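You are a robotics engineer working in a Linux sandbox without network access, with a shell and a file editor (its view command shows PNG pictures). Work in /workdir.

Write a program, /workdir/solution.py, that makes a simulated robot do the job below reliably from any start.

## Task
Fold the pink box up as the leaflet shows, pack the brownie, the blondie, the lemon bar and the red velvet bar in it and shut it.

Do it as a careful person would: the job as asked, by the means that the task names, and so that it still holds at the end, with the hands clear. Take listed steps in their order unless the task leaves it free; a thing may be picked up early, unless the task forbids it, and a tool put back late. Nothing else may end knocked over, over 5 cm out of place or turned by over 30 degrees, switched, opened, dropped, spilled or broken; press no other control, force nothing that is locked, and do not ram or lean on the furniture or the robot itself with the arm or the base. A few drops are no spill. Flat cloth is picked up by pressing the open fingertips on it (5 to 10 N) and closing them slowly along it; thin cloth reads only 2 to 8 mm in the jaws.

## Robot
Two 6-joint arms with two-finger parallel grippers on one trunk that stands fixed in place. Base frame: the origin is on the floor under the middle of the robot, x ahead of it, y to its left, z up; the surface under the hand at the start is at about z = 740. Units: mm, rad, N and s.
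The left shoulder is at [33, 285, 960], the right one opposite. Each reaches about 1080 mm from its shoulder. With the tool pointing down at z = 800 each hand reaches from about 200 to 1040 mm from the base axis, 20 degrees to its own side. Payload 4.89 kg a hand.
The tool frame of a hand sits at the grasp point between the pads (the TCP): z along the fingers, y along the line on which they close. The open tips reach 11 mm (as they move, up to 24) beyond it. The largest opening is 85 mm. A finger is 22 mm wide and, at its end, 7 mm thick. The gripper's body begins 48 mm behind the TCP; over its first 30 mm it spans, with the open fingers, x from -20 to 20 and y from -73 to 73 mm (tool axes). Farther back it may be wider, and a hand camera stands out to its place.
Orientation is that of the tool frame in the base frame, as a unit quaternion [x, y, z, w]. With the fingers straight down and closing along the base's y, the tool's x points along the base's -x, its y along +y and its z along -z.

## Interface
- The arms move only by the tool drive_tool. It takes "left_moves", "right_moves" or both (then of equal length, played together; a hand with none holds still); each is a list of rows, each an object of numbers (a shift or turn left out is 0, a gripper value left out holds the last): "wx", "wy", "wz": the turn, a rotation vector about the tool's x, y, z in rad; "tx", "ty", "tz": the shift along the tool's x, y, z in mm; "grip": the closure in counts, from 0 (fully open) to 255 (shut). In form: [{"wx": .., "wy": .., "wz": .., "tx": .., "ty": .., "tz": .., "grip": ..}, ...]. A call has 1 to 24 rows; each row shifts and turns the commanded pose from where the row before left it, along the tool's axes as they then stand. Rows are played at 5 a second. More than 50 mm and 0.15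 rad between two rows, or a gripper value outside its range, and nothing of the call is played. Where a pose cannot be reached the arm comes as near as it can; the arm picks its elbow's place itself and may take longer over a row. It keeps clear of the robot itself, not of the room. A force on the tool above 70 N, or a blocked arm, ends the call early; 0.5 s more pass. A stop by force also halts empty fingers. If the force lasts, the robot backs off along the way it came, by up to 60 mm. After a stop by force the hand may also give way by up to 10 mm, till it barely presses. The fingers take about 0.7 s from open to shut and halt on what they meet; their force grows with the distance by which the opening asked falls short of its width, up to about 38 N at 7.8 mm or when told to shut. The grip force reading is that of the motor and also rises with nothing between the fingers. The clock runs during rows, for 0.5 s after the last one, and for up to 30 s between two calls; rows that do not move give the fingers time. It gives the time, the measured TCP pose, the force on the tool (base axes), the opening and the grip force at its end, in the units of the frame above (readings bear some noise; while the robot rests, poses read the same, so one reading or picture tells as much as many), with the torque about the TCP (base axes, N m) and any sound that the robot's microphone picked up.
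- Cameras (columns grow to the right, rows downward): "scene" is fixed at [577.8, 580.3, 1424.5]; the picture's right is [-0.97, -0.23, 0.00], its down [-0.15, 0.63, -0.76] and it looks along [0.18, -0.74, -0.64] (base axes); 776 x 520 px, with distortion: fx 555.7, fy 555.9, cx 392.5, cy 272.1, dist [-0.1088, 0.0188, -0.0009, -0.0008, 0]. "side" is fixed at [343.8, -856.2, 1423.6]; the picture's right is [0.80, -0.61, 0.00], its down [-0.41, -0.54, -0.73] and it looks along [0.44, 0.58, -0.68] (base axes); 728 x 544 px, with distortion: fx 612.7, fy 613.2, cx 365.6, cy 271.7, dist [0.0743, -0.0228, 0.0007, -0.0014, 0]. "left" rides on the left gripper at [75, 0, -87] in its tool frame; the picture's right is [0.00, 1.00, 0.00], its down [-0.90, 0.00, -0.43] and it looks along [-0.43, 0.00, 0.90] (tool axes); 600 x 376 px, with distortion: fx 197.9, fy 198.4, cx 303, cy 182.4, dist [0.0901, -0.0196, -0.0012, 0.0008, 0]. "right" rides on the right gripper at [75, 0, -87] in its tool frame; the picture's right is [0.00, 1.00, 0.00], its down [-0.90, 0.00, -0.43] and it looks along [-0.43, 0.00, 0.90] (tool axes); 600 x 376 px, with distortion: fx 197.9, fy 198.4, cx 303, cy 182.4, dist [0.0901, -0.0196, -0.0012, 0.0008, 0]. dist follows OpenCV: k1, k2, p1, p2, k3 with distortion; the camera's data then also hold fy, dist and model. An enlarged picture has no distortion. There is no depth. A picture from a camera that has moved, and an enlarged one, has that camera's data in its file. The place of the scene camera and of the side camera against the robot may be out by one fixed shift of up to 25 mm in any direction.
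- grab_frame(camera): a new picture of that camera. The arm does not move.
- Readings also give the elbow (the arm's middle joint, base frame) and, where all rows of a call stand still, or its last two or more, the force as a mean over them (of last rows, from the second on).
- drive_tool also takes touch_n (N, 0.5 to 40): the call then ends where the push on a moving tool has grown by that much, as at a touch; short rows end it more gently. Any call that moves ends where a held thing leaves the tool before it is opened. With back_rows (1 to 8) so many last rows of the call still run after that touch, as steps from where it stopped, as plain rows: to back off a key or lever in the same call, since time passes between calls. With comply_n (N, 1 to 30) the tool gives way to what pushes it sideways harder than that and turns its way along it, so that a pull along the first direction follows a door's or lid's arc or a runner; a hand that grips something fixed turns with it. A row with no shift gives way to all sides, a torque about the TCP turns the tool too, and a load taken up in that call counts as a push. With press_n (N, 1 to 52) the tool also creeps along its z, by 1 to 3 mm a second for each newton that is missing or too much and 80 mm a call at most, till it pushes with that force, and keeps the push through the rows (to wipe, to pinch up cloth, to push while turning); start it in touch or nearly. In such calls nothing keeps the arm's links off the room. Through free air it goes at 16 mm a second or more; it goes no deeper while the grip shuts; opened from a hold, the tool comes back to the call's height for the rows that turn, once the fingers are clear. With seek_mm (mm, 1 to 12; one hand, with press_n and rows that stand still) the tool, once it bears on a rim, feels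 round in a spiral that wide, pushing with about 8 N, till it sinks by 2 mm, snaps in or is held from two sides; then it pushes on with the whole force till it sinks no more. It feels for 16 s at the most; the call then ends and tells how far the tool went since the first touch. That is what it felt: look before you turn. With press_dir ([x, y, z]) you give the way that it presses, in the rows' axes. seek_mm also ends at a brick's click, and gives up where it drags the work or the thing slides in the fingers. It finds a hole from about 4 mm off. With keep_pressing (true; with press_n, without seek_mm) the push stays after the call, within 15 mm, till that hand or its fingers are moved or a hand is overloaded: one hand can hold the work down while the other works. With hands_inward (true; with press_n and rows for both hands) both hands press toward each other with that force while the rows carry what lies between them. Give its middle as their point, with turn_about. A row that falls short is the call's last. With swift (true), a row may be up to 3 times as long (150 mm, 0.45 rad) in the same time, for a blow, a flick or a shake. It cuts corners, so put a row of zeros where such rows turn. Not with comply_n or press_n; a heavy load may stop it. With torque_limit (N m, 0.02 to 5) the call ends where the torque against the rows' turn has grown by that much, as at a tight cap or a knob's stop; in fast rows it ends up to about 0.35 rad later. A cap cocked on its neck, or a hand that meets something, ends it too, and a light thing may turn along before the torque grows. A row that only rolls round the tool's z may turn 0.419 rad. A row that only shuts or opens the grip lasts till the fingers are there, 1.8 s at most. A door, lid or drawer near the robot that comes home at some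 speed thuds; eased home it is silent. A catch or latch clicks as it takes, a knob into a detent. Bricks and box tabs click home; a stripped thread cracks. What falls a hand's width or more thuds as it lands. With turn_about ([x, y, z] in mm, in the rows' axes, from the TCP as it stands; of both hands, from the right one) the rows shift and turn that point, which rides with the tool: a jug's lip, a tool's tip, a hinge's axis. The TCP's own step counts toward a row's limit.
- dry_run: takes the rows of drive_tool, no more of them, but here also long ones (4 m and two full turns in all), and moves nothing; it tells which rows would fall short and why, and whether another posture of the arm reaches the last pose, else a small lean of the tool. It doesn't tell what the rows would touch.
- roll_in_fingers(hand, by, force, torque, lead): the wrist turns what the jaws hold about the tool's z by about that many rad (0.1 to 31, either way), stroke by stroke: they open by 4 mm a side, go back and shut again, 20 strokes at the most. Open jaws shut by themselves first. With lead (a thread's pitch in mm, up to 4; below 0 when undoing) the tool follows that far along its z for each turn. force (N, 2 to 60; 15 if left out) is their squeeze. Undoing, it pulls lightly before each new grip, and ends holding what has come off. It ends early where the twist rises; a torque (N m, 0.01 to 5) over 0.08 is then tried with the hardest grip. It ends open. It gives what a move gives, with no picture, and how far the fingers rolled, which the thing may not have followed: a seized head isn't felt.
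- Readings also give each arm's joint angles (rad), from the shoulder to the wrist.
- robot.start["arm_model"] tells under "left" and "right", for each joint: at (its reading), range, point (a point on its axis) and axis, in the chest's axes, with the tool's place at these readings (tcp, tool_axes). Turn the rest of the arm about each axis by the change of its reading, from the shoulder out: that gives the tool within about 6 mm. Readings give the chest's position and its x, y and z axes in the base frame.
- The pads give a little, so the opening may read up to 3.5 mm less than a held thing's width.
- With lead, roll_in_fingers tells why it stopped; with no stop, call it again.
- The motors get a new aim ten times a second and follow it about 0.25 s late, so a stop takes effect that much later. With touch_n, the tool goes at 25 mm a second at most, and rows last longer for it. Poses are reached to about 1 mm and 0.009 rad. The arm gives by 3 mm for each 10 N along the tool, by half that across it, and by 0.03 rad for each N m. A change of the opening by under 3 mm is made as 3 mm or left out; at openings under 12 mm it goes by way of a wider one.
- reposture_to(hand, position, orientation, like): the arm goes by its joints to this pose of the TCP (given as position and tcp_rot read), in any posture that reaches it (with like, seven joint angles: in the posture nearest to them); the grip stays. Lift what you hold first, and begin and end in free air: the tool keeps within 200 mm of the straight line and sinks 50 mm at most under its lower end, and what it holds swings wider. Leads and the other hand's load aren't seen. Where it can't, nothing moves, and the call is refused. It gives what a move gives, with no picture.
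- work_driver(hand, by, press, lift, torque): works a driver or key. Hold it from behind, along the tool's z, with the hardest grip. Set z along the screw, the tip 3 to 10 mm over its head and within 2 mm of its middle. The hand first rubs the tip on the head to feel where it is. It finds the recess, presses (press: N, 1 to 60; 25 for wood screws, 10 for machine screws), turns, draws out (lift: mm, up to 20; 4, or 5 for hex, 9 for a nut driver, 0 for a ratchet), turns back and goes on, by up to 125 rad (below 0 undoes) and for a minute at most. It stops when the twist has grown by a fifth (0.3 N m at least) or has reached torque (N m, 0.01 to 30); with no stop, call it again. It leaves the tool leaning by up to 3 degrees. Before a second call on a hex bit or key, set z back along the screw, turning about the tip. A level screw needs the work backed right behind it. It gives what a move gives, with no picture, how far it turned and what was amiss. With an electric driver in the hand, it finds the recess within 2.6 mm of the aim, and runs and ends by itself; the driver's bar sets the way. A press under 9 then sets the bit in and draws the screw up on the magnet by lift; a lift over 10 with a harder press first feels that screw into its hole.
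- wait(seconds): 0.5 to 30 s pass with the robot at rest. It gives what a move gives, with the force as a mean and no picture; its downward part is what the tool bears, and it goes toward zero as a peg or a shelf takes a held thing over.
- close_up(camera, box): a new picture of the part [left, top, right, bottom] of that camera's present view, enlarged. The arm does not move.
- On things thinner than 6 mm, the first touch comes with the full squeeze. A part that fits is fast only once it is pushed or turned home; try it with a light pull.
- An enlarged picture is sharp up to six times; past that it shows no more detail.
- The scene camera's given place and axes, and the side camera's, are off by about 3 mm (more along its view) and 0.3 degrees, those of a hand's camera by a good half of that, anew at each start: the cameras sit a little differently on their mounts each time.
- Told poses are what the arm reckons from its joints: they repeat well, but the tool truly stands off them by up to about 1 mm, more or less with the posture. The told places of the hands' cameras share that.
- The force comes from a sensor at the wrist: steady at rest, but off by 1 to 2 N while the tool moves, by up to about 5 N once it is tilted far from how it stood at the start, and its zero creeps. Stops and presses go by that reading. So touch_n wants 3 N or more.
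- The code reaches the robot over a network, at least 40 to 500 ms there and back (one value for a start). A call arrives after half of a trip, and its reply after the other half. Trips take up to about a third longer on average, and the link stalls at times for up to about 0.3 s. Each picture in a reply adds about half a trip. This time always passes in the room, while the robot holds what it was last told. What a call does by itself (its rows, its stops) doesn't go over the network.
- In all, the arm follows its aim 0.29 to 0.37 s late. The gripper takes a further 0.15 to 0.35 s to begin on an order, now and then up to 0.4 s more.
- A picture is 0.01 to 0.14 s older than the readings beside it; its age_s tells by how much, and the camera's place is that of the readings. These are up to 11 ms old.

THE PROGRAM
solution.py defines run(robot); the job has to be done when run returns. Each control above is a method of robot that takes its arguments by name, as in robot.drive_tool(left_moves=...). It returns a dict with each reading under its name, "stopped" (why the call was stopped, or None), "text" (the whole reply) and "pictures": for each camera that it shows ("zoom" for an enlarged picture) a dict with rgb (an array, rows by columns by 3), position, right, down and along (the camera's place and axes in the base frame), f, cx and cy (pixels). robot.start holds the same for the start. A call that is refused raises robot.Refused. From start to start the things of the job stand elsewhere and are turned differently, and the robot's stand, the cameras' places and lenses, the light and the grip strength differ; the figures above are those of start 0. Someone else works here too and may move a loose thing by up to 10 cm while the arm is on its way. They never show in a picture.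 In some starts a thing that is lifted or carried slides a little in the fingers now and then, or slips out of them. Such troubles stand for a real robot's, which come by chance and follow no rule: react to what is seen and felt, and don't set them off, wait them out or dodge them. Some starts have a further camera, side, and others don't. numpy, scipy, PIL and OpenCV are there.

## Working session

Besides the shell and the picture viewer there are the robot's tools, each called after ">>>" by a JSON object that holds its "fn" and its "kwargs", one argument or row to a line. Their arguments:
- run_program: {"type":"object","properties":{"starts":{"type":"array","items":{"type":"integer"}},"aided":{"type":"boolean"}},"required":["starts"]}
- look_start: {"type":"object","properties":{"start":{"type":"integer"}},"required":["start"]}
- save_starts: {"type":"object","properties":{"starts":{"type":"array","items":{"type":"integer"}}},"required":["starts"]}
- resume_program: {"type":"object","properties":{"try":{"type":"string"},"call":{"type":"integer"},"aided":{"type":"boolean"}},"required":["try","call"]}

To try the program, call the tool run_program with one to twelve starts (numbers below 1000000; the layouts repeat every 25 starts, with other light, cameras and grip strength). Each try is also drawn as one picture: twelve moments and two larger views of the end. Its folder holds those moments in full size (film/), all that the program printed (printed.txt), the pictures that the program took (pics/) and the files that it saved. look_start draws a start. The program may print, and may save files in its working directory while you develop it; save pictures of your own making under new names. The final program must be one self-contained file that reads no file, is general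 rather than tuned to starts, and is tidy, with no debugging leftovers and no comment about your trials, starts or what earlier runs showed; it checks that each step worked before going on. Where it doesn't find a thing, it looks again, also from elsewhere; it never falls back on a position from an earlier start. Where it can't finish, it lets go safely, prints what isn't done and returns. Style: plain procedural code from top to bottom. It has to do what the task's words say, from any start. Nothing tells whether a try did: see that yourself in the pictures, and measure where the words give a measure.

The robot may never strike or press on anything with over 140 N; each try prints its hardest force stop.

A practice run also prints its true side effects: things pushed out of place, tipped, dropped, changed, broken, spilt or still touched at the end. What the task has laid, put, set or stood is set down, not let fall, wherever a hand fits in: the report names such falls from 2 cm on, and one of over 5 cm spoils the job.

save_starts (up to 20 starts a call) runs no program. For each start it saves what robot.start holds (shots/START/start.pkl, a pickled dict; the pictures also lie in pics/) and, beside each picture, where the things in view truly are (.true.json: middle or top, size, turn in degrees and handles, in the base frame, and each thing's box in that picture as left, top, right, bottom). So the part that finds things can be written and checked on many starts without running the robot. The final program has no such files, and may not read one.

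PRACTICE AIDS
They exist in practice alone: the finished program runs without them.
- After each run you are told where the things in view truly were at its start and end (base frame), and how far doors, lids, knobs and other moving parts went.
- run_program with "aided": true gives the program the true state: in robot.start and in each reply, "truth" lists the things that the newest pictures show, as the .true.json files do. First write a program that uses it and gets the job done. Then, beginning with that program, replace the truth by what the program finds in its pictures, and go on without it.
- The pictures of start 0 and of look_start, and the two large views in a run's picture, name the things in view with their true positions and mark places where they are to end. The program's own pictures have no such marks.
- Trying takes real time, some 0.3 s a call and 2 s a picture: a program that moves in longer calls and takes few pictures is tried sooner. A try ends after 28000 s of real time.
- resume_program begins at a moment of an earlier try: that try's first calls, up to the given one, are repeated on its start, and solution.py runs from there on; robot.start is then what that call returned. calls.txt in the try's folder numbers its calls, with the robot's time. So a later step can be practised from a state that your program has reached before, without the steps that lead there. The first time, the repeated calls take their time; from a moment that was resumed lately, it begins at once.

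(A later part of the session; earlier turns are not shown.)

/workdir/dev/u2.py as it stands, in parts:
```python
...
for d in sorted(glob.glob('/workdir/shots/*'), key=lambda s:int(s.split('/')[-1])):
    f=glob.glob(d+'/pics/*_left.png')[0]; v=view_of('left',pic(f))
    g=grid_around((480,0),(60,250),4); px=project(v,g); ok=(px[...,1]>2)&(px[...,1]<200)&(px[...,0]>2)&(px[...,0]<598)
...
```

>>> {"fn": "run_program", "kwargs": {
  "starts": [40117,52321,77724,123423,250002,314160,499911,600022,765426,999980]
}}

```text
start 40117: the program ran to its end; ended at 895 s after 479 calls; force stops 0; side effects: none; picture: runs/055_start40117/film.png
truly, at the start (base frame, mm): pink box middle [798.0, -263.0, 741.0], turned 172.0 degrees; brownie middle [729.0, -9.0, 753.0], turned 155.0 degrees; pink box inside top [798.0, -265.0, 743.0], turned 172.0 degrees; blondie middle [725.0, 147.0, 753.0], turned 58.0 degrees; lemon bar middle [832.0, -15.0, 753.0], turned 124.0 degrees; red velvet bar middle [988.0, 33.0, 753.0], turned 73.0 degrees; pink box right side middle [692.0, -247.0, 741.0], turned to 0.0 degrees (shut 90.0, open 0.0); pink box right back ear middle [676.0, -358.0, 741.0], turned to 0.0 degrees (shut 90.0, open 0.0); pink box right front ear middle [709.0, -136.0, 741.0], turned to -0.0 degrees (shut 90.0, open 0.0); teal stop peg middle [800.0, 345.0, 761.0], turned 180.0 degrees; peg block middle [800.0, 345.0, 747.0], turned -90.0 degrees; letter t tile middle [765.0, 415.0, 752.0], turned -102.0 degrees; pink box right lid wing middle [670.0, -469.0, 741.0], turned to 0.0 degrees (shut 90.0, open 0.0); pink box back wall middle [782.0, -374.0, 741.0], turned to -0.0 degrees (shut 90.0, open 0.0); pink box front wall middle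 [815.0, -152.0, 741.0], turned to -0.0 degrees (shut 90.0, open 0.0); pink box wall top middle [819.0, -123.0, 741.0], turned to -0.0 degrees (shut 90.0, open 0.0)
truly, at the end (base frame, mm): pink box middle [731.0, -76.0, 741.0], turned -179.0 degrees; brownie middle [775.0, -60.0, 756.0], turned -179.0 degrees; pink box inside top [731.0, -78.0, 743.0], turned -179.0 degrees; blondie middle [749.0, -126.0, 756.0], turned 1.0 degrees; lemon bar middle [688.0, -98.0, 756.0], turned -179.0 degrees; red velvet bar middle [988.0, 33.0, 753.0], turned 73.0 degrees; pink box wall top middle [729.0, 7.0, 793.0], turned to 86.2 degrees (shut 90.0, open 0.0); pink box left front ear middle [782.0, 8.0, 768.0], turned to 89.6 degrees (shut 90.0, open 0.0); pink box inner wall middle [729.0, 4.0, 768.0], turned to 93.0 degrees (shut 90.0, open 0.0); pink box front wall middle [729.0, 11.0, 767.0], turned to 89.4 degrees (shut 90.0, open 0.0); pink box lid flap middle [736.0, -362.0, 848.0], turned to 58.3 degrees (shut 90.0, open 0.0); pink box left lid wing middle [810.0, -278.0, 814.0], turned to 96.0 degrees (shut 90.0, open 0.0); pink box left side middle [813.0, -75.0, 767.0], turned to 89.0 degrees (shut 90.0, open 0.0); pink box right front ear middle [677.0, 6.0, 767.0], turned to 89.6 degrees (shut 90.0, open 0.0); pink box lid middle [735.0, -284.0, 795.0], turned to -1.0 degrees (shut 90.0, open 0.0); pink box right lid wing middle [660.0, -281.0, 814.0], turned to 96.1 degrees (shut 90.0, open 0.0)
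truly, parts that move: pink box right side turns from 90 (shut) to 0 (open) degrees: 0 at the start, -2.7 to 160.5 on the way, 89.8 at the end; pink box right back ear turns from 90 (shut) to 0 (open) degrees: 0 at the start, -76.4 to 166.1 on the way, 93 at the end; pink box right front ear turns from 90 (shut) to 0 (open) degrees: -0 at the start, -76.4 to 161.8 on the way, 89.6 at the end; pink box right lid wing turns from 90 (shut) to 0 (open) degrees: 0 at the start, 0 to 172 on the way, 96.1 at the end; pink box back wall turns from 90 (shut) to 0 (open) degrees: -0 at the start, -1.2 to 86.1 on the way, 24.2 at the end; pink box front wall turns from 90 (shut) to 0 (open) degrees: -0 at the start, -0.2 to 92.7 on the way, 89.4 at the end; pink box wall top turns from 90 (shut) to 0 (open) degrees: -0 at the start, -0 to 98.9 on the way, 86.2 at the end; pink box left side turns from 90 (shut) to 0 (open) degrees: 0 at the start, 0 to 159.8 on the way, 89 at the end
Stopped, as the red velvet bar is not found. Not done: pack the red velvet bar; shut the lid

start 52321: the program ran to its end; ended at 808 s after 396 calls; force stops 0; side effects: none; picture: runs/055_start52321/film.png
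truly, at the start (base frame, mm): pink box middle [773.0, -261.0, 741.0], turned -170.0 degrees; brownie middle [822.0, 59.0, 753.0], turned -177.0 degrees; pink box inside top [773.0, -263.0, 743.0], turned -170.0 degrees; blondie middle [990.0, 148.0, 753.0], turned 159.0 degrees; lemon bar middle [744.0, 41.0, 753.0], turned 69.0 degrees; red velvet bar middle [966.0, 12.0, 753.0], turned 59.0 degrees; teal stop peg middle [800.0, 345.0, 761.0], turned 180.0 degrees; peg block middle [800.0, 345.0, 747.0], turned -90.0 degrees; letter t tile middle [765.0, 415.0, 752.0], turned -102.0 degrees; pink box right side middle [667.0, -279.0, 741.0], turned to -0.0 degrees (shut 90.0, open 0.0); pink box right back ear middle [686.0, -389.0, 741.0], turned to 0.0 degrees (shut 90.0, open 0.0); pink box right front ear middle [648.0, -168.0, 741.0], turned to -0.0 degrees (shut 90.0, open 0.0); letter a tile middle [835.0, 415.0, 752.0], turned -70.0 degrees; letter y tile middle [905.0, 415.0, 752.0], turned -74.0 degrees; pink box right lid wing middle [715.0, -497.0, 741.0], turned to 0.0 degrees (shut 90.0, open 0.0); pink box back wall middle [792.0, -372.0, 741.0], turned to -0.0 degrees (shut 90.0, open 0.0)
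truly, at the end (base frame, mm): pink box middle [729.0, -76.0, 741.0], turned -179.0 degrees; brownie middle [775.0, -60.0, 756.0], turned -89.0 degrees; pink box inside top [729.0, -78.0, 743.0], turned -179.0 degrees; blondie middle [748.0, -125.0, 756.0], turned 91.0 degrees; lemon bar middle [690.0, -97.0, 756.0], turned 91.0 degrees; red velvet bar middle [713.0, -39.0, 756.0], turned 1.0 degrees; pink box wall top middle [727.0, 7.0, 793.0], turned to 90.0 degrees (shut 90.0, open 0.0); pink box left front ear middle [780.0, 8.0, 767.0], turned to 89.6 degrees (shut 90.0, open 0.0); pink box front wall middle [727.0, 11.0, 767.0], turned to 89.4 degrees (shut 90.0, open 0.0); pink box inner wall middle [727.0, 4.0, 767.0], turned to 89.2 degrees (shut 90.0, open 0.0); pink box lid flap middle [728.0, -1.0, 766.0], turned to 85.6 degrees (shut 90.0, open 0.0); pink box right front ear middle [675.0, 6.0, 767.0], turned to 89.6 degrees (shut 90.0, open 0.0); pink box lid middle [729.0, -83.0, 790.0], turned to 94.2 degrees (shut 90.0, open 0.0); pink box left lid wing middle [804.0, -79.0, 770.0], turned to 96.0 degrees (shut 90.0, open 0.0); pink box left side middle [811.0, -74.0, 767.0], turned to 89.6 degrees (shut 90.0, open 0.0); pink box left back ear middle [784.0, -158.0, 767.0], turned to 89.9 degrees (shut 90.0, open 0.0)
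truly, parts that move: pink box right side turns from 90 (shut) to 0 (open) degrees: -0 at the start, -1.8 to 160.5 on the way, 89.7 at the end; pink box right back ear turns from 90 (shut) to 0 (open) degrees: 0 at the start, -76.6 to 165.6 on the way, 93.1 at the end; pink box right front ear turns from 90 (shut) to 0 (open) degrees: -0 at the start, -76.7 to 160.5 on the way, 89.6 at the end; pink box right lid wing turns from 90 (shut) to 0 (open) degrees: 0 at the start, 0 to 172 on the way, 96.1 at the end; pink box back wall turns from 90 (shut) to 0 (open) degrees: -0 at the start, -1 to 90.6 on the way, 87.7 at the end; pink box front wall turns from 90 (shut) to 0 (open) degrees: -0 at the start, -0.2 to 92.5 on the way, 89.4 at the end; pink box wall top turns from 90 (shut) to 0 (open) degrees: -0 at the start, -0.6 to 98.1 on the way, 90 at the end; pink box left side turns from 90 (shut) to 0 (open) degrees: 0 at the start, 0 to 160.1 on the way, 89.6 at the end
The box is folded, packed and shut.

start 77724: the program ran to its end; ended at 973 s after 411 calls; force stops 0; side effects: none; picture: runs/055_start77724/film.png
truly, at the start (base frame, mm): pink box middle [806.0, -183.0, 741.0], turned -142.0 degrees; brownie middle [966.0, 8.0, 753.0], turned 143.0 degrees; pink box inside top [807.0, -185.0, 743.0], turned -142.0 degrees; blondie middle [701.0, 79.0, 753.0], turned -164.0 degrees; lemon bar middle [786.0, 96.0, 753.0], turned 131.0 degrees; red velvet bar middle [929.0, 284.0, 753.0], turned -92.0 degrees; teal stop peg middle [800.0, 395.0, 761.0], turned 180.0 degrees; pink box right side middle [722.0, -249.0, 741.0], turned to -0.0 degrees (shut 90.0, open 0.0); peg block middle [800.0, 395.0, 747.0], turned -90.0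 degrees; pink box right front ear middle [653.0, -160.0, 741.0], turned to -0.0 degrees (shut 90.0, open 0.0); letter t tile middle [765.0, 465.0, 752.0], turned -102.0 degrees; pink box right back ear middle [790.0, -337.0, 741.0], turned to 0.0 degrees (shut 90.0, open 0.0); letter a tile middle [835.0, 465.0, 752.0], turned -70.0 degrees; pink box front wall middle [738.0, -94.0, 741.0], turned to -0.0 degrees (shut 90.0, open 0.0); pink box wall top middle [720.0, -72.0, 741.0], turned to -0.0 degrees (shut 90.0, open 0.0); letter y tile middle [905.0, 465.0, 752.0], turned -74.0 degrees
truly, at the end (base frame, mm): pink box middle [729.0, -70.0, 741.0], turned -180.0 degrees; brownie middle [774.0, -51.0, 756.0], turned -180.0 degrees; pink box inside top [729.0, -72.0, 743.0], turned -180.0 degrees; blondie middle [747.0, -115.0, 756.0], turned -180.0 degrees; lemon bar middle [688.0, -87.0, 756.0], turned -180.0 degrees; pink box wall top middle [728.0, 13.0, 793.0], turned to 87.4 degrees (shut 90.0, open 0.0); pink box left front ear middle [781.0, 13.0, 767.0], turned to 89.6 degrees (shut 90.0, open 0.0); pink box front wall middle [728.0, 17.0, 767.0], turned to 89.4 degrees (shut 90.0, open 0.0); pink box inner wall middle [728.0, 9.0, 768.0], turned to 91.8 degrees (shut 90.0, open 0.0); pink box lid flap middle [728.0, 5.0, 767.0], turned to 86.2 degrees (shut 90.0, open 0.0); pink box right front ear middle [676.0, 13.0, 767.0], turned to 89.6 degrees (shut 90.0, open 0.0); pink box lid middle [729.0, -77.0, 790.0], turned to 93.6 degrees (shut 90.0, open 0.0); pink box left lid wing middle [804.0, -74.0, 770.0], turned to 96.7 degrees (shut 90.0, open 0.0); pink box left side middle [811.0, -70.0, 767.0], turned to 89.6 degrees (shut 90.0, open 0.0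); pink box left back ear middle [782.0, -152.0, 767.0], turned to 92.7 degrees (shut 90.0, open 0.0); pink box right lid wing middle [654.0, -75.0, 770.0], turned to 96.6 degrees (shut 90.0, open 0.0)
truly, parts that move: pink box right side turns from 90 (shut) to 0 (open) degrees: -0 at the start, -1.8 to 160.7 on the way, 90.1 at the end; pink box right front ear turns from 90 (shut) to 0 (open) degrees: -0 at the start, -77.2 to 161.4 on the way, 89.6 at the end; pink box right back ear turns from 90 (shut) to 0 (open) degrees: 0 at the start, -77.1 to 164.6 on the way, 93.6 at the end; pink box front wall turns from 90 (shut) to 0 (open) degrees: -0 at the start, -0.1 to 92.8 on the way, 89.4 at the end; pink box wall top turns from 90 (shut) to 0 (open) degrees: -0 at the start, -0 to 98.4 on the way, 87.4 at the end; pink box back wall turns from 90 (shut) to 0 (open) degrees: -0 at the start, -1 to 90.6 on the way, 88 at the end; pink box inner wall turns from 90 (shut) to 0 (open) degrees: -0 at the start, -0 to 108.2 on the way, 91.8 at the end; pink box left front ear turns from 90 (shut) to 0 (open) degrees: -0 at the start, -75.3 to 160.9 on the way, 89.6 at the end
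The box is folded, packed and shut.

start 123423: the program ran to its end; ended at 657 s after 340 calls; force stops 0; side effects: none; picture: runs/055_start123423/film.png
truly, at the start (base frame, mm): pink box middle [780.0, -148.0, 741.0], turned 153.0 degrees; brownie middle [854.0, 344.0, 753.0], turned -26.0 degrees; pink box inside top [779.0, -150.0, 743.0], turned 153.0 degrees; blondie middle [834.0, 166.0, 753.0], turned 29.0 degrees; lemon bar middle [720.0, 97.0, 753.0], turned -180.0 degrees; red velvet bar middle [974.0, 118.0, 753.0], turned 165.0 degrees; teal stop peg middle [750.0, 445.0, 761.0], turned 180.0 degrees; peg block middle [750.0, 445.0, 747.0], turned -90.0 degrees; pink box right lid wing middle [592.0, -301.0, 741.0], turned to 0.0 degrees (shut 90.0, open 0.0); pink box lid middle [679.0, -343.0, 741.0], turned to 0.0 degrees (shut 90.0, open 0.0); pink box right back ear middle [634.0, -198.0, 741.0], turned to 0.0 degrees (shut 90.0, open 0.0); pink box back wall middle [728.0, -248.0, 741.0], turned to -0.0 degrees (shut 90.0, open 0.0); letter t tile middle [715.0, 515.0, 752.0], turned -102.0 degrees; letter a tile middle [785.0, 515.0, 752.0], turned -70.0 degrees; pink box lid flap middle [632.0, -434.0, 741.0], turned to 0.0 degrees (shut 90.0, open 0.0); pink box left lid wing middle [763.0, -390.0, 741.0], turned to 0.0 degrees (shut 90.0, open 0.0)
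truly, at the end (base frame, mm): pink box middle [682.0, -68.0, 741.0], turned 180.0 degrees; brownie middle [728.0, -52.0, 756.0], turned 0.0 degrees; pink box inside top [682.0, -70.0, 743.0], turned 180.0 degrees; blondie middle [700.0, -114.0, 756.0], turned 0.0 degrees; lemon bar middle [641.0, -88.0, 756.0], turned -90.0 degrees; red velvet bar middle [665.0, -29.0, 756.0], turned 90.0 degrees; pink box wall top middle [683.0, 15.0, 793.0], turned to 88.4 degrees (shut 90.0, open 0.0); pink box left front ear middle [735.0, 15.0, 767.0], turned to 89.6 degrees (shut 90.0, open 0.0); pink box front wall middle [683.0, 19.0, 767.0], turned to 89.4 degrees (shut 90.0, open 0.0); pink box lid flap middle [683.0, 7.0, 769.0], turned to 86.6 degrees (shut 90.0, open 0.0); pink box inner wall middle [683.0, 12.0, 768.0], turned to 90.8 degrees (shut 90.0, open 0.0); pink box right front ear middle [630.0, 16.0, 767.0], turned to 89.6 degrees (shut 90.0, open 0.0); pink box lid middle [682.0, -75.0, 791.0], turned to 93.1 degrees (shut 90.0, open 0.0); pink box left lid wing middle [757.0, -72.0, 772.0], turned to 95.5 degrees (shut 90.0, open 0.0); pink box left side middle [764.0, -68.0, 767.0], turned to 89.4 degrees (shut 90.0, open 0.0); pink box left back ear middle [735.0, -152.0, 767.0], turned to 89.4 degrees (shut 90.0, open 0.0)
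truly, parts that move: pink box right lid wing turns from 90 (shut) to 0 (open) degrees: 0 at the start, 0 to 172 on the way, 95.6 at the end; pink box lid turns from 90 (shut) to 0 (open) degrees: 0 at the start, -1.3 to 93.1 on the way, 93.1 at the end; pink box right back ear turns from 90 (shut) to 0 (open) degrees: 0 at the start, -76.8 to 167.4 on the way, 90.1 at the end; pink box back wall turns from 90 (shut) to 0 (open) degrees: -0 at the start, -1 to 90.6 on the way, 87.6 at the end; pink box lid flap turns from 90 (shut) to 0 (open) degrees: 0 at the start, 0 to 115.5 on the way, 86.6 at the end; pink box left lid wing turns from 90 (shut) to 0 (open) degrees: 0 at the start, 0 to 172 on the way, 95.5 at the end; pink box left back ear turns from 90 (shut) to 0 (open) degrees: 0 at the start, -74.5 to 164.4 on the way, 89.4 at the end; pink box right front ear turns from 90 (shut) to 0 (open) degrees: -0 at the start, -76.8 to 160.6 on the way, 89.6 at the end
The box is folded, packed and shut.

start 250002: the program ran to its end; ended at 853 s after 405 calls; force stops 0; side effects: none; picture: runs/055_start250002/film.png
truly, at the start (base frame, mm): pink box middle [870.0, -260.0, 741.0], turned 160.0 degrees; brownie middle [898.0, 61.0, 753.0], turned -51.0 degrees; pink box inside top [870.0, -262.0, 743.0], turned 160.0 degrees; blondie middle [649.0, 154.0, 753.0], turned -57.0 degrees; lemon bar middle [815.0, 106.0, 753.0], turned 143.0 degrees; red velvet bar middle [693.0, -129.0, 753.0], turned 46.0 degrees; teal stop peg middle [750.0, 345.0, 761.0], turned 180.0 degrees; peg block middle [750.0, 345.0, 747.0], turned -90.0 degrees; pink box right back ear middle [731.0, -327.0, 741.0], turned to 0.0 degrees (shut 90.0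, open 0.0); pink box right lid wing middle [702.0, -435.0, 741.0], turned to 0.0 degrees (shut 90.0, open 0.0); letter t tile middle [715.0, 415.0, 752.0], turned -102.0 degrees; pink box right side middle [770.0, -223.0, 741.0], turned to -0.0 degrees (shut 90.0, open 0.0); letter a tile middle [785.0, 415.0, 752.0], turned -70.0 degrees; letter y tile middle [855.0, 415.0, 752.0], turned -74.0 degrees; pink box back wall middle [831.0, -365.0, 741.0], turned to -0.0 degrees (shut 90.0, open 0.0); pink box lid middle [794.0, -466.0, 741.0], turned to 0.0 degrees (shut 90.0, open 0.0)
truly, at the end (base frame, mm): pink box middle [681.0, -72.0, 741.0], turned -179.0 degrees; brownie middle [724.0, -54.0, 756.0], turned 1.0 degrees; pink box inside top [681.0, -73.0, 743.0], turned -179.0 degrees; blondie middle [698.0, -118.0, 756.0], turned -88.0 degrees; lemon bar middle [638.0, -92.0, 756.0], turned -178.0 degrees; red velvet bar middle [662.0, -33.0, 756.0], turned 2.0 degrees; pink box wall top middle [679.0, 12.0, 793.0], turned to 88.2 degrees (shut 90.0, open 0.0); pink box left front ear middle [731.0, 13.0, 767.0], turned to 89.6 degrees (shut 90.0, open 0.0); pink box front wall middle [679.0, 15.0, 767.0], turned to 89.4 degrees (shut 90.0, open 0.0); pink box lid flap middle [679.0, 3.0, 769.0], turned to 86.6 degrees (shut 90.0, open 0.0); pink box inner wall middle [679.0, 8.0, 768.0], turned to 91.0 degrees (shut 90.0, open 0.0); pink box right front ear middle [626.0, 11.0, 767.0], turned to 89.6 degrees (shut 90.0, open 0.0); pink box lid middle [681.0, -79.0, 791.0], turned to 93.2 degrees (shut 90.0, open 0.0); pink box left lid wing middle [756.0, -74.0, 772.0], turned to 96.2 degrees (shut 90.0, open 0.0); pink box left side middle [762.0, -70.0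, 767.0], turned to 89.4 degrees (shut 90.0, open 0.0); pink box left back ear middle [736.0, -154.0, 767.0], turned to 89.4 degrees (shut 90.0, open 0.0)
truly, parts that move: pink box right back ear turns from 90 (shut) to 0 (open) degrees: 0 at the start, -76.9 to 166.3 on the way, 93.3 at the end; pink box right lid wing turns from 90 (shut) to 0 (open) degrees: 0 at the start, 0 to 172 on the way, 96 at the end; pink box right side turns from 90 (shut) to 0 (open) degrees: -0 at the start, -1.3 to 160.6 on the way, 89.5 at the end; pink box back wall turns from 90 (shut) to 0 (open) degrees: -0 at the start, -1.1 to 90.6 on the way, 87.6 at the end; pink box lid turns from 90 (shut) to 0 (open) degrees: 0 at the start, -1.4 to 93.2 on the way, 93.2 at the end; pink box right front ear turns from 90 (shut) to 0 (open) degrees: -0 at the start, -76.9 to 161.9 on the way, 89.6 at the end; pink box front wall turns from 90 (shut) to 0 (open) degrees: -0 at the start, -0.3 to 90.5 on the way, 89.4 at the end; pink box wall top turns from 90 (shut) to 0 (open) degrees: -0 at the start, -0 to 96.8 on the way, 88.2 at the end
The box is folded, packed and shut.

start 314160: the program ran to its end; ended at 712 s after 336 calls; force stops 0; side effects: none; picture: runs/055_start314160/film.png
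truly, at the start (base frame, mm): pink box middle [884.0, -235.0, 741.0], turned 164.0 degrees; brownie middle [820.0, -2.0, 753.0], turned 165.0 degrees; pink box inside top [884.0, -236.0, 743.0], turned 164.0 degrees; blondie middle [863.0, 138.0, 753.0], turned 142.0 degrees; lemon bar middle [761.0, 258.0, 753.0], turned 106.0 degrees; red velvet bar middle [681.0, 114.0, 753.0], turned 174.0 degrees; teal stop peg middle [750.0, 345.0, 761.0], turned 180.0 degrees; pink box right back ear middle [750.0, -312.0, 741.0], turned to 0.0 degrees (shut 90.0, open 0.0); peg block middle [750.0, 345.0, 747.0], turned -90.0 degrees; pink box right lid wing middle [728.0, -421.0, 741.0], turned to 0.0 degrees (shut 90.0, open 0.0); letter t tile middle [715.0, 415.0, 752.0], turned -102.0 degrees; pink box lid middle [822.0, -445.0, 741.0], turned to 0.0 degrees (shut 90.0, open 0.0); pink box back wall middle [852.0, -342.0, 741.0], turned to -0.0 degrees (shut 90.0, open 0.0); pink box right side middle [781.0, -204.0, 741.0], turned to -0.0 degrees (shut 90.0, open 0.0); letter a tile middle [785.0, 415.0, 752.0], turned -70.0 degrees; pink box lid flap middle [793.0, -543.0, 741.0], turned to 0.0 degrees (shut 90.0, open 0.0)
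truly, at the end (base frame, mm): pink box middle [679.0, -74.0, 741.0], turned -179.0 degrees; brownie middle [724.0, -56.0, 756.0], turned 179.0 degrees; pink box inside top [679.0, -76.0, 743.0], turned -179.0 degrees; blondie middle [696.0, -118.0, 756.0], turned 91.0 degrees; lemon bar middle [636.0, -93.0, 756.0], turned -179.0 degrees; red velvet bar middle [662.0, -34.0, 756.0], turned 91.0 degrees; pink box wall top middle [678.0, 10.0, 793.0], turned to 87.7 degrees (shut 90.0, open 0.0); pink box left front ear middle [730.0, 10.0, 767.0], turned to 89.6 degrees (shut 90.0, open 0.0); pink box lid flap middle [678.0, 1.0, 771.0], turned to 87.0 degrees (shut 90.0, open 0.0); pink box front wall middle [678.0, 13.0, 767.0], turned to 89.4 degrees (shut 90.0, open 0.0); pink box inner wall middle [678.0, 6.0, 768.0], turned to 91.5 degrees (shut 90.0, open 0.0); pink box right front ear middle [626.0, 9.0, 767.0], turned to 89.6 degrees (shut 90.0, open 0.0); pink box lid middle [679.0, -81.0, 792.0], turned to 92.7 degrees (shut 90.0, open 0.0); pink box left lid wing middle [754.0, -77.0, 772.0], turned to 95.7 degrees (shut 90.0, open 0.0); pink box left side middle [761.0, -73.0, 767.0], turned to 89.3 degrees (shut 90.0, open 0.0); pink box left back ear middle [733.0, -157.0, 767.0], turned to 89.7 degrees (shut 90.0, open 0.0)
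truly, parts that move: pink box right back ear turns from 90 (shut) to 0 (open) degrees: 0 at the start, -76.3 to 164.8 on the way, 92.7 at the end; pink box right lid wing turns from 90 (shut) to 0 (open) degrees: 0 at the start, 0 to 172 on the way, 96 at the end; pink box lid turns from 90 (shut) to 0 (open) degrees: 0 at the start, -1.3 to 92.7 on the way, 92.7 at the end; pink box back wall turns from 90 (shut) to 0 (open) degrees: -0 at the start, -1.1 to 90.6 on the way, 87.6 at the end; pink box right side turns from 90 (shut) to 0 (open) degrees: -0 at the start, -1.5 to 160.4 on the way, 89.9 at the end; pink box lid flap turns from 90 (shut) to 0 (open) degrees: 0 at the start, 0 to 114.7 on the way, 87 at the end; pink box right front ear turns from 90 (shut) to 0 (open) degrees: -0 at the start, -76.3 to 161.4 on the way, 89.6 at the end; pink box front wall turns from 90 (shut) to 0 (open) degrees: -0 at the start, -0.2 to 92.4 on the way, 89.4 at the end
The box is folded, packed and shut.

start 499911: the program ran to its end; ended at 716 s after 345 calls; force stops 0; side effects: none; picture: runs/055_start499911/film.png
truly, at the start (base frame, mm): pink box middle [842.0, -167.0, 741.0], turned 155.0 degrees; brownie middle [651.0, -47.0, 753.0], turned -165.0 degrees; pink box inside top [842.0, -168.0, 743.0], turned 155.0 degrees; blondie middle [712.0, 197.0, 753.0], turned 180.0 degrees; lemon bar middle [834.0, 97.0, 753.0], turned -30.0 degrees; red velvet bar middle [822.0, 308.0, 753.0], turned -14.0 degrees; pink box right lid wing middle [660.0, -327.0, 741.0], turned to 0.0 degrees (shut 90.0, open 0.0); pink box lid middle [749.0, -365.0, 741.0], turned to 0.0 degrees (shut 90.0, open 0.0); pink box right back ear middle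 [698.0, -222.0, 741.0], turned to 0.0 degrees (shut 90.0, open 0.0); pink box back wall middle [795.0, -268.0, 741.0], turned to -0.0 degrees (shut 90.0, open 0.0); pink box lid flap middle [705.0, -458.0, 741.0], turned to 0.0 degrees (shut 90.0, open 0.0); pink box left lid wing middle [835.0, -409.0, 741.0], turned to 0.0 degrees (shut 90.0, open 0.0); pink box right side middle [746.0, -121.0, 741.0], turned to -0.0 degrees (shut 90.0, open 0.0); pink box left back ear middle [892.0, -313.0, 741.0], turned to 0.0 degrees (shut 90.0, open 0.0); teal stop peg middle [750.0, 395.0, 761.0], turned 180.0 degrees; pink box left side middle [939.0, -212.0, 741.0], turned to 0.0 degrees (shut 90.0, open 0.0)
truly, at the end (base frame, mm): pink box middle [680.0, -74.0, 741.0], turned -180.0 degrees; brownie middle [723.0, -57.0, 756.0], turned -90.0 degrees; pink box inside top [680.0, -75.0, 743.0], turned -180.0 degrees; blondie middle [696.0, -121.0, 756.0], turned 91.0 degrees; lemon bar middle [637.0, -95.0, 756.0], turned 1.0 degrees; red velvet bar middle [661.0, -36.0, 756.0], turned -89.0 degrees; pink box wall top middle [680.0, 10.0, 793.0], turned to 89.4 degrees (shut 90.0, open 0.0); pink box left front ear middle [732.0, 10.0, 767.0], turned to 89.6 degrees (shut 90.0, open 0.0); pink box front wall middle [680.0, 13.0, 767.0], turned to 89.4 degrees (shut 90.0, open 0.0); pink box lid flap middle [680.0, 2.0, 770.0], turned to 86.7 degrees (shut 90.0, open 0.0); pink box inner wall middle [680.0, 6.0, 767.0], turned to 89.8 degrees (shut 90.0, open 0.0); pink box right front ear middle [627.0, 9.0, 767.0], turned to 89.6 degrees (shut 90.0, open 0.0); pink box lid middle [680.0, -81.0, 792.0], turned to 93.0 degrees (shut 90.0, open 0.0); pink box left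 lid wing middle [755.0, -77.0, 772.0], turned to 95.9 degrees (shut 90.0, open 0.0); pink box left side middle [762.0, -73.0, 767.0], turned to 89.8 degrees (shut 90.0, open 0.0); pink box left back ear middle [734.0, -157.0, 767.0], turned to 89.5 degrees (shut 90.0, open 0.0)
truly, parts that move: pink box right lid wing turns from 90 (shut) to 0 (open) degrees: 0 at the start, 0 to 172 on the way, 95.8 at the end; pink box lid turns from 90 (shut) to 0 (open) degrees: 0 at the start, -1.2 to 93 on the way, 93 at the end; pink box right back ear turns from 90 (shut) to 0 (open) degrees: 0 at the start, -77.1 to 165.7 on the way, 91.2 at the end; pink box back wall turns from 90 (shut) to 0 (open) degrees: -0 at the start, -1 to 90.6 on the way, 87.6 at the end; pink box lid flap turns from 90 (shut) to 0 (open) degrees: 0 at the start, 0 to 113.6 on the way, 86.7 at the end; pink box left lid wing turns from 90 (shut) to 0 (open) degrees: 0 at the start, 0 to 172 on the way, 95.9 at the end; pink box right side turns from 90 (shut) to 0 (open) degrees: -0 at the start, -1.1 to 160.7 on the way, 89.9 at the end; pink box left back ear turns from 90 (shut) to 0 (open) degrees: 0 at the start, -74.8 to 166.4 on the way, 89.5 at the end
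The box is folded, packed and shut.

start 600022: the program ran to its end; ended at 684 s after 347 calls; force stops 0; side effects: none; picture: runs/055_start600022/film.png
truly, at the start (base frame, mm): pink box middle [808.0, -38.0, 741.0], turned -173.0 degrees; brownie middle [781.0, 319.0, 753.0], turned -146.0 degrees; pink box inside top [808.0, -40.0, 743.0], turned -173.0 degrees; blondie middle [647.0, 123.0, 753.0], turned -57.0 degrees; lemon bar middle [867.0, 289.0, 753.0], turned -130.0 degrees; red velvet bar middle [773.0, 233.0, 753.0], turned -76.0 degrees; pink box right side middle [702.0, -51.0, 741.0], turned to 0.0 degrees (shut 90.0, open 0.0); pink box right back ear middle [715.0, -162.0, 741.0], turned to 0.0 degrees (shut 90.0, open 0.0); teal stop peg middle [750.0, 445.0, 761.0], turned 180.0 degrees; pink box right front ear middle [689.0, 61.0, 741.0], turned to -0.0 degrees (shut 90.0, open 0.0); peg block middle [750.0, 445.0, 747.0], turned -90.0 degrees; letter t tile middle [715.0, 515.0, 752.0], turned -102.0 degrees; pink box right lid wing middle [738.0, -270.0, 741.0], turned to 0.0 degrees (shut 90.0, open 0.0); pink box inner wall middle [788.0, 130.0, 741.0], turned to -0.0 degrees (shut 90.0, open 0.0); pink box back wall middle [821.0, -150.0, 741.0], turned to -0.0 degrees (shut 90.0, open 0.0); pink box wall top middle [791.0, 102.0, 741.0], turned to -0.0 degrees (shut 90.0, open 0.0)
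truly, at the end (base frame, mm): pink box middle [677.0, -89.0, 741.0], turned 180.0 degrees; brownie middle [722.0, -70.0, 756.0], turned -92.0 degrees; pink box inside top [677.0, -90.0, 743.0], turned 180.0 degrees; blondie middle [695.0, -133.0, 756.0], turned -90.0 degrees; lemon bar middle [636.0, -106.0, 756.0], turned -90.0 degrees; red velvet bar middle [661.0, -46.0, 756.0], turned -91.0 degrees; pink box wall top middle [677.0, -5.0, 793.0], turned to 87.2 degrees (shut 90.0, open 0.0); pink box left front ear middle [730.0, -5.0, 767.0], turned to 89.6 degrees (shut 90.0, open 0.0); pink box front wall middle [677.0, -2.0, 767.0], turned to 89.4 degrees (shut 90.0, open 0.0); pink box lid flap middle [677.0, -13.0, 769.0], turned to 86.7 degrees (shut 90.0, open 0.0); pink box inner wall middle [677.0, -9.0, 768.0], turned to 92.0 degrees (shut 90.0, open 0.0); pink box right front ear middle [625.0, -5.0, 767.0], turned to 89.6 degrees (shut 90.0, open 0.0); pink box lid middle [677.0, -96.0, 791.0], turned to 93.0 degrees (shut 90.0, open 0.0); pink box left lid wing middle [752.0, -93.0, 772.0], turned to 95.4 degrees (shut 90.0, open 0.0); pink box left side middle [759.0, -89.0, 767.0], turned to 89.4 degrees (shut 90.0, open 0.0); pink box left back ear middle [730.0, -171.0, 767.0], turned to 90.9 degrees (shut 90.0, open 0.0)
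truly, parts that move: pink box right side turns from 90 (shut) to 0 (open) degrees: 0 at the start, -1.2 to 160.8 on the way, 89.8 at the end; pink box right back ear turns from 90 (shut) to 0 (open) degrees: 0 at the start, -77.5 to 163.7 on the way, 92.4 at the end; pink box right front ear turns from 90 (shut) to 0 (open) degrees: -0 at the start, -77.5 to 161 on the way, 89.6 at the end; pink box right lid wing turns from 90 (shut) to 0 (open) degrees: 0 at the start, 0 to 172 on the way, 95.8 at the end; pink box inner wall turns from 90 (shut) to 0 (open) degrees: -0 at the start, -0.3 to 108.9 on the way, 92 at the end; pink box back wall turns from 90 (shut) to 0 (open) degrees: -0 at the start, -0.7 to 90.6 on the way, 87.7 at the end; pink box wall top turns from 90 (shut) to 0 (open) degrees: -0 at the start, -0 to 98.8 on the way, 87.2 at the end; pink box front wall turns from 90 (shut) to 0 (open) degrees: -0 at the start, -0.1 to 92.6 on the way, 89.4 at the end
The box is folded, packed and shut.

start 765426: the program ran to its end; ended at 709 s after 368 calls; force stops 0; side effects: none; picture: runs/055_start765426/film.png
truly, at the start (base frame, mm): pink box middle [787.0, -133.0, 741.0], turned -148.0 degrees; brownie middle [860.0, 176.0, 753.0], turned 178.0 degrees; pink box inside top [788.0, -135.0, 743.0], turned -148.0 degrees; blondie middle [899.0, 62.0, 753.0], turned -111.0 degrees; lemon bar middle [771.0, 133.0, 753.0], turned 49.0 degrees; red velvet bar middle [986.0, 122.0, 753.0], turned 104.0 degrees; teal stop peg middle [800.0, 395.0, 761.0], turned 180.0 degrees; peg block middle [800.0, 395.0, 747.0], turned -90.0 degrees; pink box right side middle [696.0, -189.0, 741.0], turned to -0.0 degrees (shut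 90.0, open 0.0); pink box right back ear middle [754.0, -284.0, 741.0], turned to 0.0 degrees (shut 90.0, open 0.0); letter t tile middle [765.0, 465.0, 752.0], turned -102.0 degrees; pink box right front ear middle [637.0, -93.0, 741.0], turned to -0.0 degrees (shut 90.0, open 0.0); letter a tile middle [835.0, 465.0, 752.0], turned -70.0 degrees; pink box inner wall middle [699.0, 11.0, 741.0], turned to -0.0 degrees (shut 90.0, open 0.0); pink box right lid wing middle [821.0, -374.0, 741.0], turned to 0.0 degrees (shut 90.0, open 0.0); pink box back wall middle [846.0, -229.0, 741.0], turned to -0.0 degrees (shut 90.0, open 0.0)
truly, at the end (base frame, mm): pink box middle [730.0, -69.0, 741.0], turned -180.0 degrees; brownie middle [776.0, -52.0, 756.0], turned 180.0 degrees; pink box inside top [730.0, -71.0, 743.0], turned -180.0 degrees; blondie middle [748.0, -117.0, 756.0], turned -180.0 degrees; lemon bar middle [690.0, -88.0, 756.0], turned 90.0 degrees; red velvet bar middle [714.0, -30.0, 756.0], turned 90.0 degrees; pink box wall top middle [730.0, 14.0, 793.0], turned to 89.6 degrees (shut 90.0, open 0.0); pink box left front ear middle [782.0, 15.0, 767.0], turned to 89.6 degrees (shut 90.0, open 0.0); pink box front wall middle [730.0, 18.0, 767.0], turned to 89.4 degrees (shut 90.0, open 0.0); pink box inner wall middle [730.0, 11.0, 767.0], turned to 89.6 degrees (shut 90.0, open 0.0); pink box lid flap middle [730.0, 6.0, 767.0], turned to 86.0 degrees (shut 90.0, open 0.0); pink box right front ear middle [677.0, 14.0, 767.0], turned to 89.6 degrees (shut 90.0, open 0.0); pink box lid middle [730.0, -76.0, 790.0], turned to 93.8 degrees (shut 90.0, open 0.0); pink box left lid wing middle [805.0, -73.0, 770.0], turned to 95.5 degrees (shut 90.0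, open 0.0); pink box left side middle [812.0, -69.0, 767.0], turned to 89.5 degrees (shut 90.0, open 0.0); pink box left back ear middle [784.0, -151.0, 767.0], turned to 91.4 degrees (shut 90.0, open 0.0)
truly, parts that move: pink box right side turns from 90 (shut) to 0 (open) degrees: -0 at the start, -1.7 to 160.5 on the way, 89.8 at the end; pink box right back ear turns from 90 (shut) to 0 (open) degrees: 0 at the start, -76.4 to 165.8 on the way, 93.8 at the end; pink box right front ear turns from 90 (shut) to 0 (open) degrees: -0 at the start, -76.4 to 160.4 on the way, 89.6 at the end; pink box inner wall turns from 90 (shut) to 0 (open) degrees: -0 at the start, -0.4 to 106.5 on the way, 89.6 at the end; pink box right lid wing turns from 90 (shut) to 0 (open) degrees: 0 at the start, 0 to 172 on the way, 95.7 at the end; pink box back wall turns from 90 (shut) to 0 (open) degrees: -0 at the start, -0.7 to 90.6 on the way, 88.2 at the end; pink box wall top turns from 90 (shut) to 0 (open) degrees: -0 at the start, -0 to 98.2 on the way, 89.6 at the end; pink box left front ear turns from 90 (shut) to 0 (open) degrees: -0 at the start, -74.7 to 160.5 on the way, 89.6 at the end
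The box is folded, packed and shut.

start 999980: the program ran to its end; ended at 816 s after 394 calls; force stops 0; side effects: none; picture: runs/055_start999980/film.png
truly, at the start (base frame, mm): pink box middle [807.0, -234.0, 741.0], turned 174.0 degrees; brownie middle [885.0, 22.0, 753.0], turned 174.0 degrees; pink box inside top [807.0, -235.0, 743.0], turned 174.0 degrees; blondie middle [1021.0, 19.0, 753.0], turned 85.0 degrees; lemon bar middle [961.0, 244.0, 753.0], turned 96.0 degrees; red velvet bar middle [789.0, 222.0, 753.0], turned -119.0 degrees; pink box right back ear middle [689.0, -334.0, 741.0], turned to 0.0 degrees (shut 90.0, open 0.0); pink box right side middle [700.0, -223.0, 741.0], turned to -0.0 degrees (shut 90.0, open 0.0); pink box right lid wing middle [688.0, -445.0, 741.0], turned to 0.0 degrees (shut 90.0, open 0.0); pink box back wall middle [795.0, -345.0, 741.0], turned to -0.0 degrees (shut 90.0, open 0.0); pink box lid middle [785.0, -452.0, 741.0], turned to 0.0 degrees (shut 90.0, open 0.0); pink box right front ear middle [712.0, -111.0, 741.0], turned to -0.0 degrees (shut 90.0, open 0.0); pink box lid flap middle [774.0, -554.0, 741.0], turned to 0.0 degrees (shut 90.0, open 0.0); pink box front wall middle [818.0, -122.0, 741.0], turned to -0.0 degrees (shut 90.0, open 0.0); pink box left back ear middle [902.0, -356.0, 741.0], turned to 0.0 degrees (shut 90.0, open 0.0); pink box left lid wing middle [881.0, -465.0, 741.0], turned to 0.0 degrees (shut 90.0, open 0.0)
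truly, at the end (base frame, mm): pink box middle [778.0, -27.0, 741.0], turned -180.0 degrees; brownie middle [822.0, -11.0, 756.0], turned -91.0 degrees; pink box inside top [778.0, -29.0, 743.0], turned -180.0 degrees; blondie middle [795.0, -75.0, 756.0], turned 1.0 degrees; lemon bar middle [735.0, -48.0, 756.0], turned -179.0 degrees; red velvet bar middle [761.0, 11.0, 756.0], turned -179.0 degrees; pink box wall top middle [777.0, 56.0, 793.0], turned to 88.3 degrees (shut 90.0, open 0.0); pink box left front ear middle [829.0, 57.0, 767.0], turned to 89.6 degrees (shut 90.0, open 0.0); pink box front wall middle [777.0, 60.0, 767.0], turned to 89.4 degrees (shut 90.0, open 0.0); pink box inner wall middle [777.0, 53.0, 768.0], turned to 90.9 degrees (shut 90.0, open 0.0); pink box lid flap middle [777.0, 48.0, 766.0], turned to 85.5 degrees (shut 90.0, open 0.0); pink box right front ear middle [725.0, 56.0, 767.0], turned to 89.6 degrees (shut 90.0, open 0.0); pink box lid middle [778.0, -34.0, 790.0], turned to 94.3 degrees (shut 90.0, open 0.0); pink box left lid wing middle [853.0, -31.0, 770.0], turned to 95.8 degrees (shut 90.0, open 0.0); pink box left side middle [859.0, -26.0, 767.0], turned to 89.6 degrees (shut 90.0, open 0.0); pink box left back ear middle [832.0, -110.0, 767.0], turned to 89.8 degrees (shut 90.0, open 0.0)
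truly, parts that move: pink box right back ear turns from 90 (shut) to 0 (open) degrees: 0 at the start, -76.8 to 166.1 on the way, 90.6 at the end; pink box right side turns from 90 (shut) to 0 (open) degrees: -0 at the start, -3.1 to 160.6 on the way, 89.9 at the end; pink box right lid wing turns from 90 (shut) to 0 (open) degrees: 0 at the start, 0 to 172 on the way, 96.1 at the end; pink box back wall turns from 90 (shut) to 0 (open) degrees: -0 at the start, -0.7 to 90.6 on the way, 87.8 at the end; pink box lid turns from 90 (shut) to 0 (open) degrees: 0 at the start, -1.3 to 94.3 on the way, 94.3 at the end; pink box right front ear turns from 90 (shut) to 0 (open) degrees: -0 at the start, -76.8 to 161.6 on the way, 89.6 at the end; pink box lid flap turns from 90 (shut) to 0 (open) degrees: 0 at the start, 0 to 112.6 on the way, 85.5 at the end; pink box front wall turns from 90 (shut) to 0 (open) degrees: -0 at the start, -0.4 to 92.5 on the way, 89.4 at the end
The box is folded, packed and shut.
```

```bash
cd /workdir; ls runs/055_start40117/pics/*left.png | sed 's/.*\///;s/_left.png//' | tail -75 | tr '\n' ' '; echo; ls runs/055_start77724/pics/*left.png | sed 's/.*\///;s/_left.png//' | tail -50 | tr '\n' ' '; python3 - <<'EOF'
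import glob,cv2,numpy as np
ims=[]
for s,idx in ((40117,(-6,-5,-4,-3)),(77724,(-12,-2))):
    fs=sorted(glob.glob(f'/workdir/runs/055_start{s}/pics/*left.png'))
    for i in idx:
        im=cv2.imread(fs[i]); cv2.putText(im,f'{s} '+fs[i].split('/')[-1],(5,18),0,.55,(255,0,0),2); ims.append(im)
cv2.imwrite('/workdir/pics/m.png',np.vstack([np.hstack(ims[i:i+2]) for i in range(0,6,2)]))
EOF
```

```text
353 355 364 368 370 378 381 383 385 387 390 392 394 396 398 400 402 404 406 408 410 412 414 418 422 424 426 428 430 432 434 436 438 440 442 444 446 449 451 453 456 460 462 464 466 468 470 472 474 477 479 481 483 485 487 489 491 494 498 500 502 504 506 509 511 513 515 517 519 521 523 525 527 529 532 
294 296 298 301 303 305 307 315 317 319 329 332 334 336 339 341 343 345 347 351 356 358 360 362 364 366 368 370 375 379 381 383 385 387 389 392 394 398 402 404 412 416 418 420 429 432 434 436 445 463 
```

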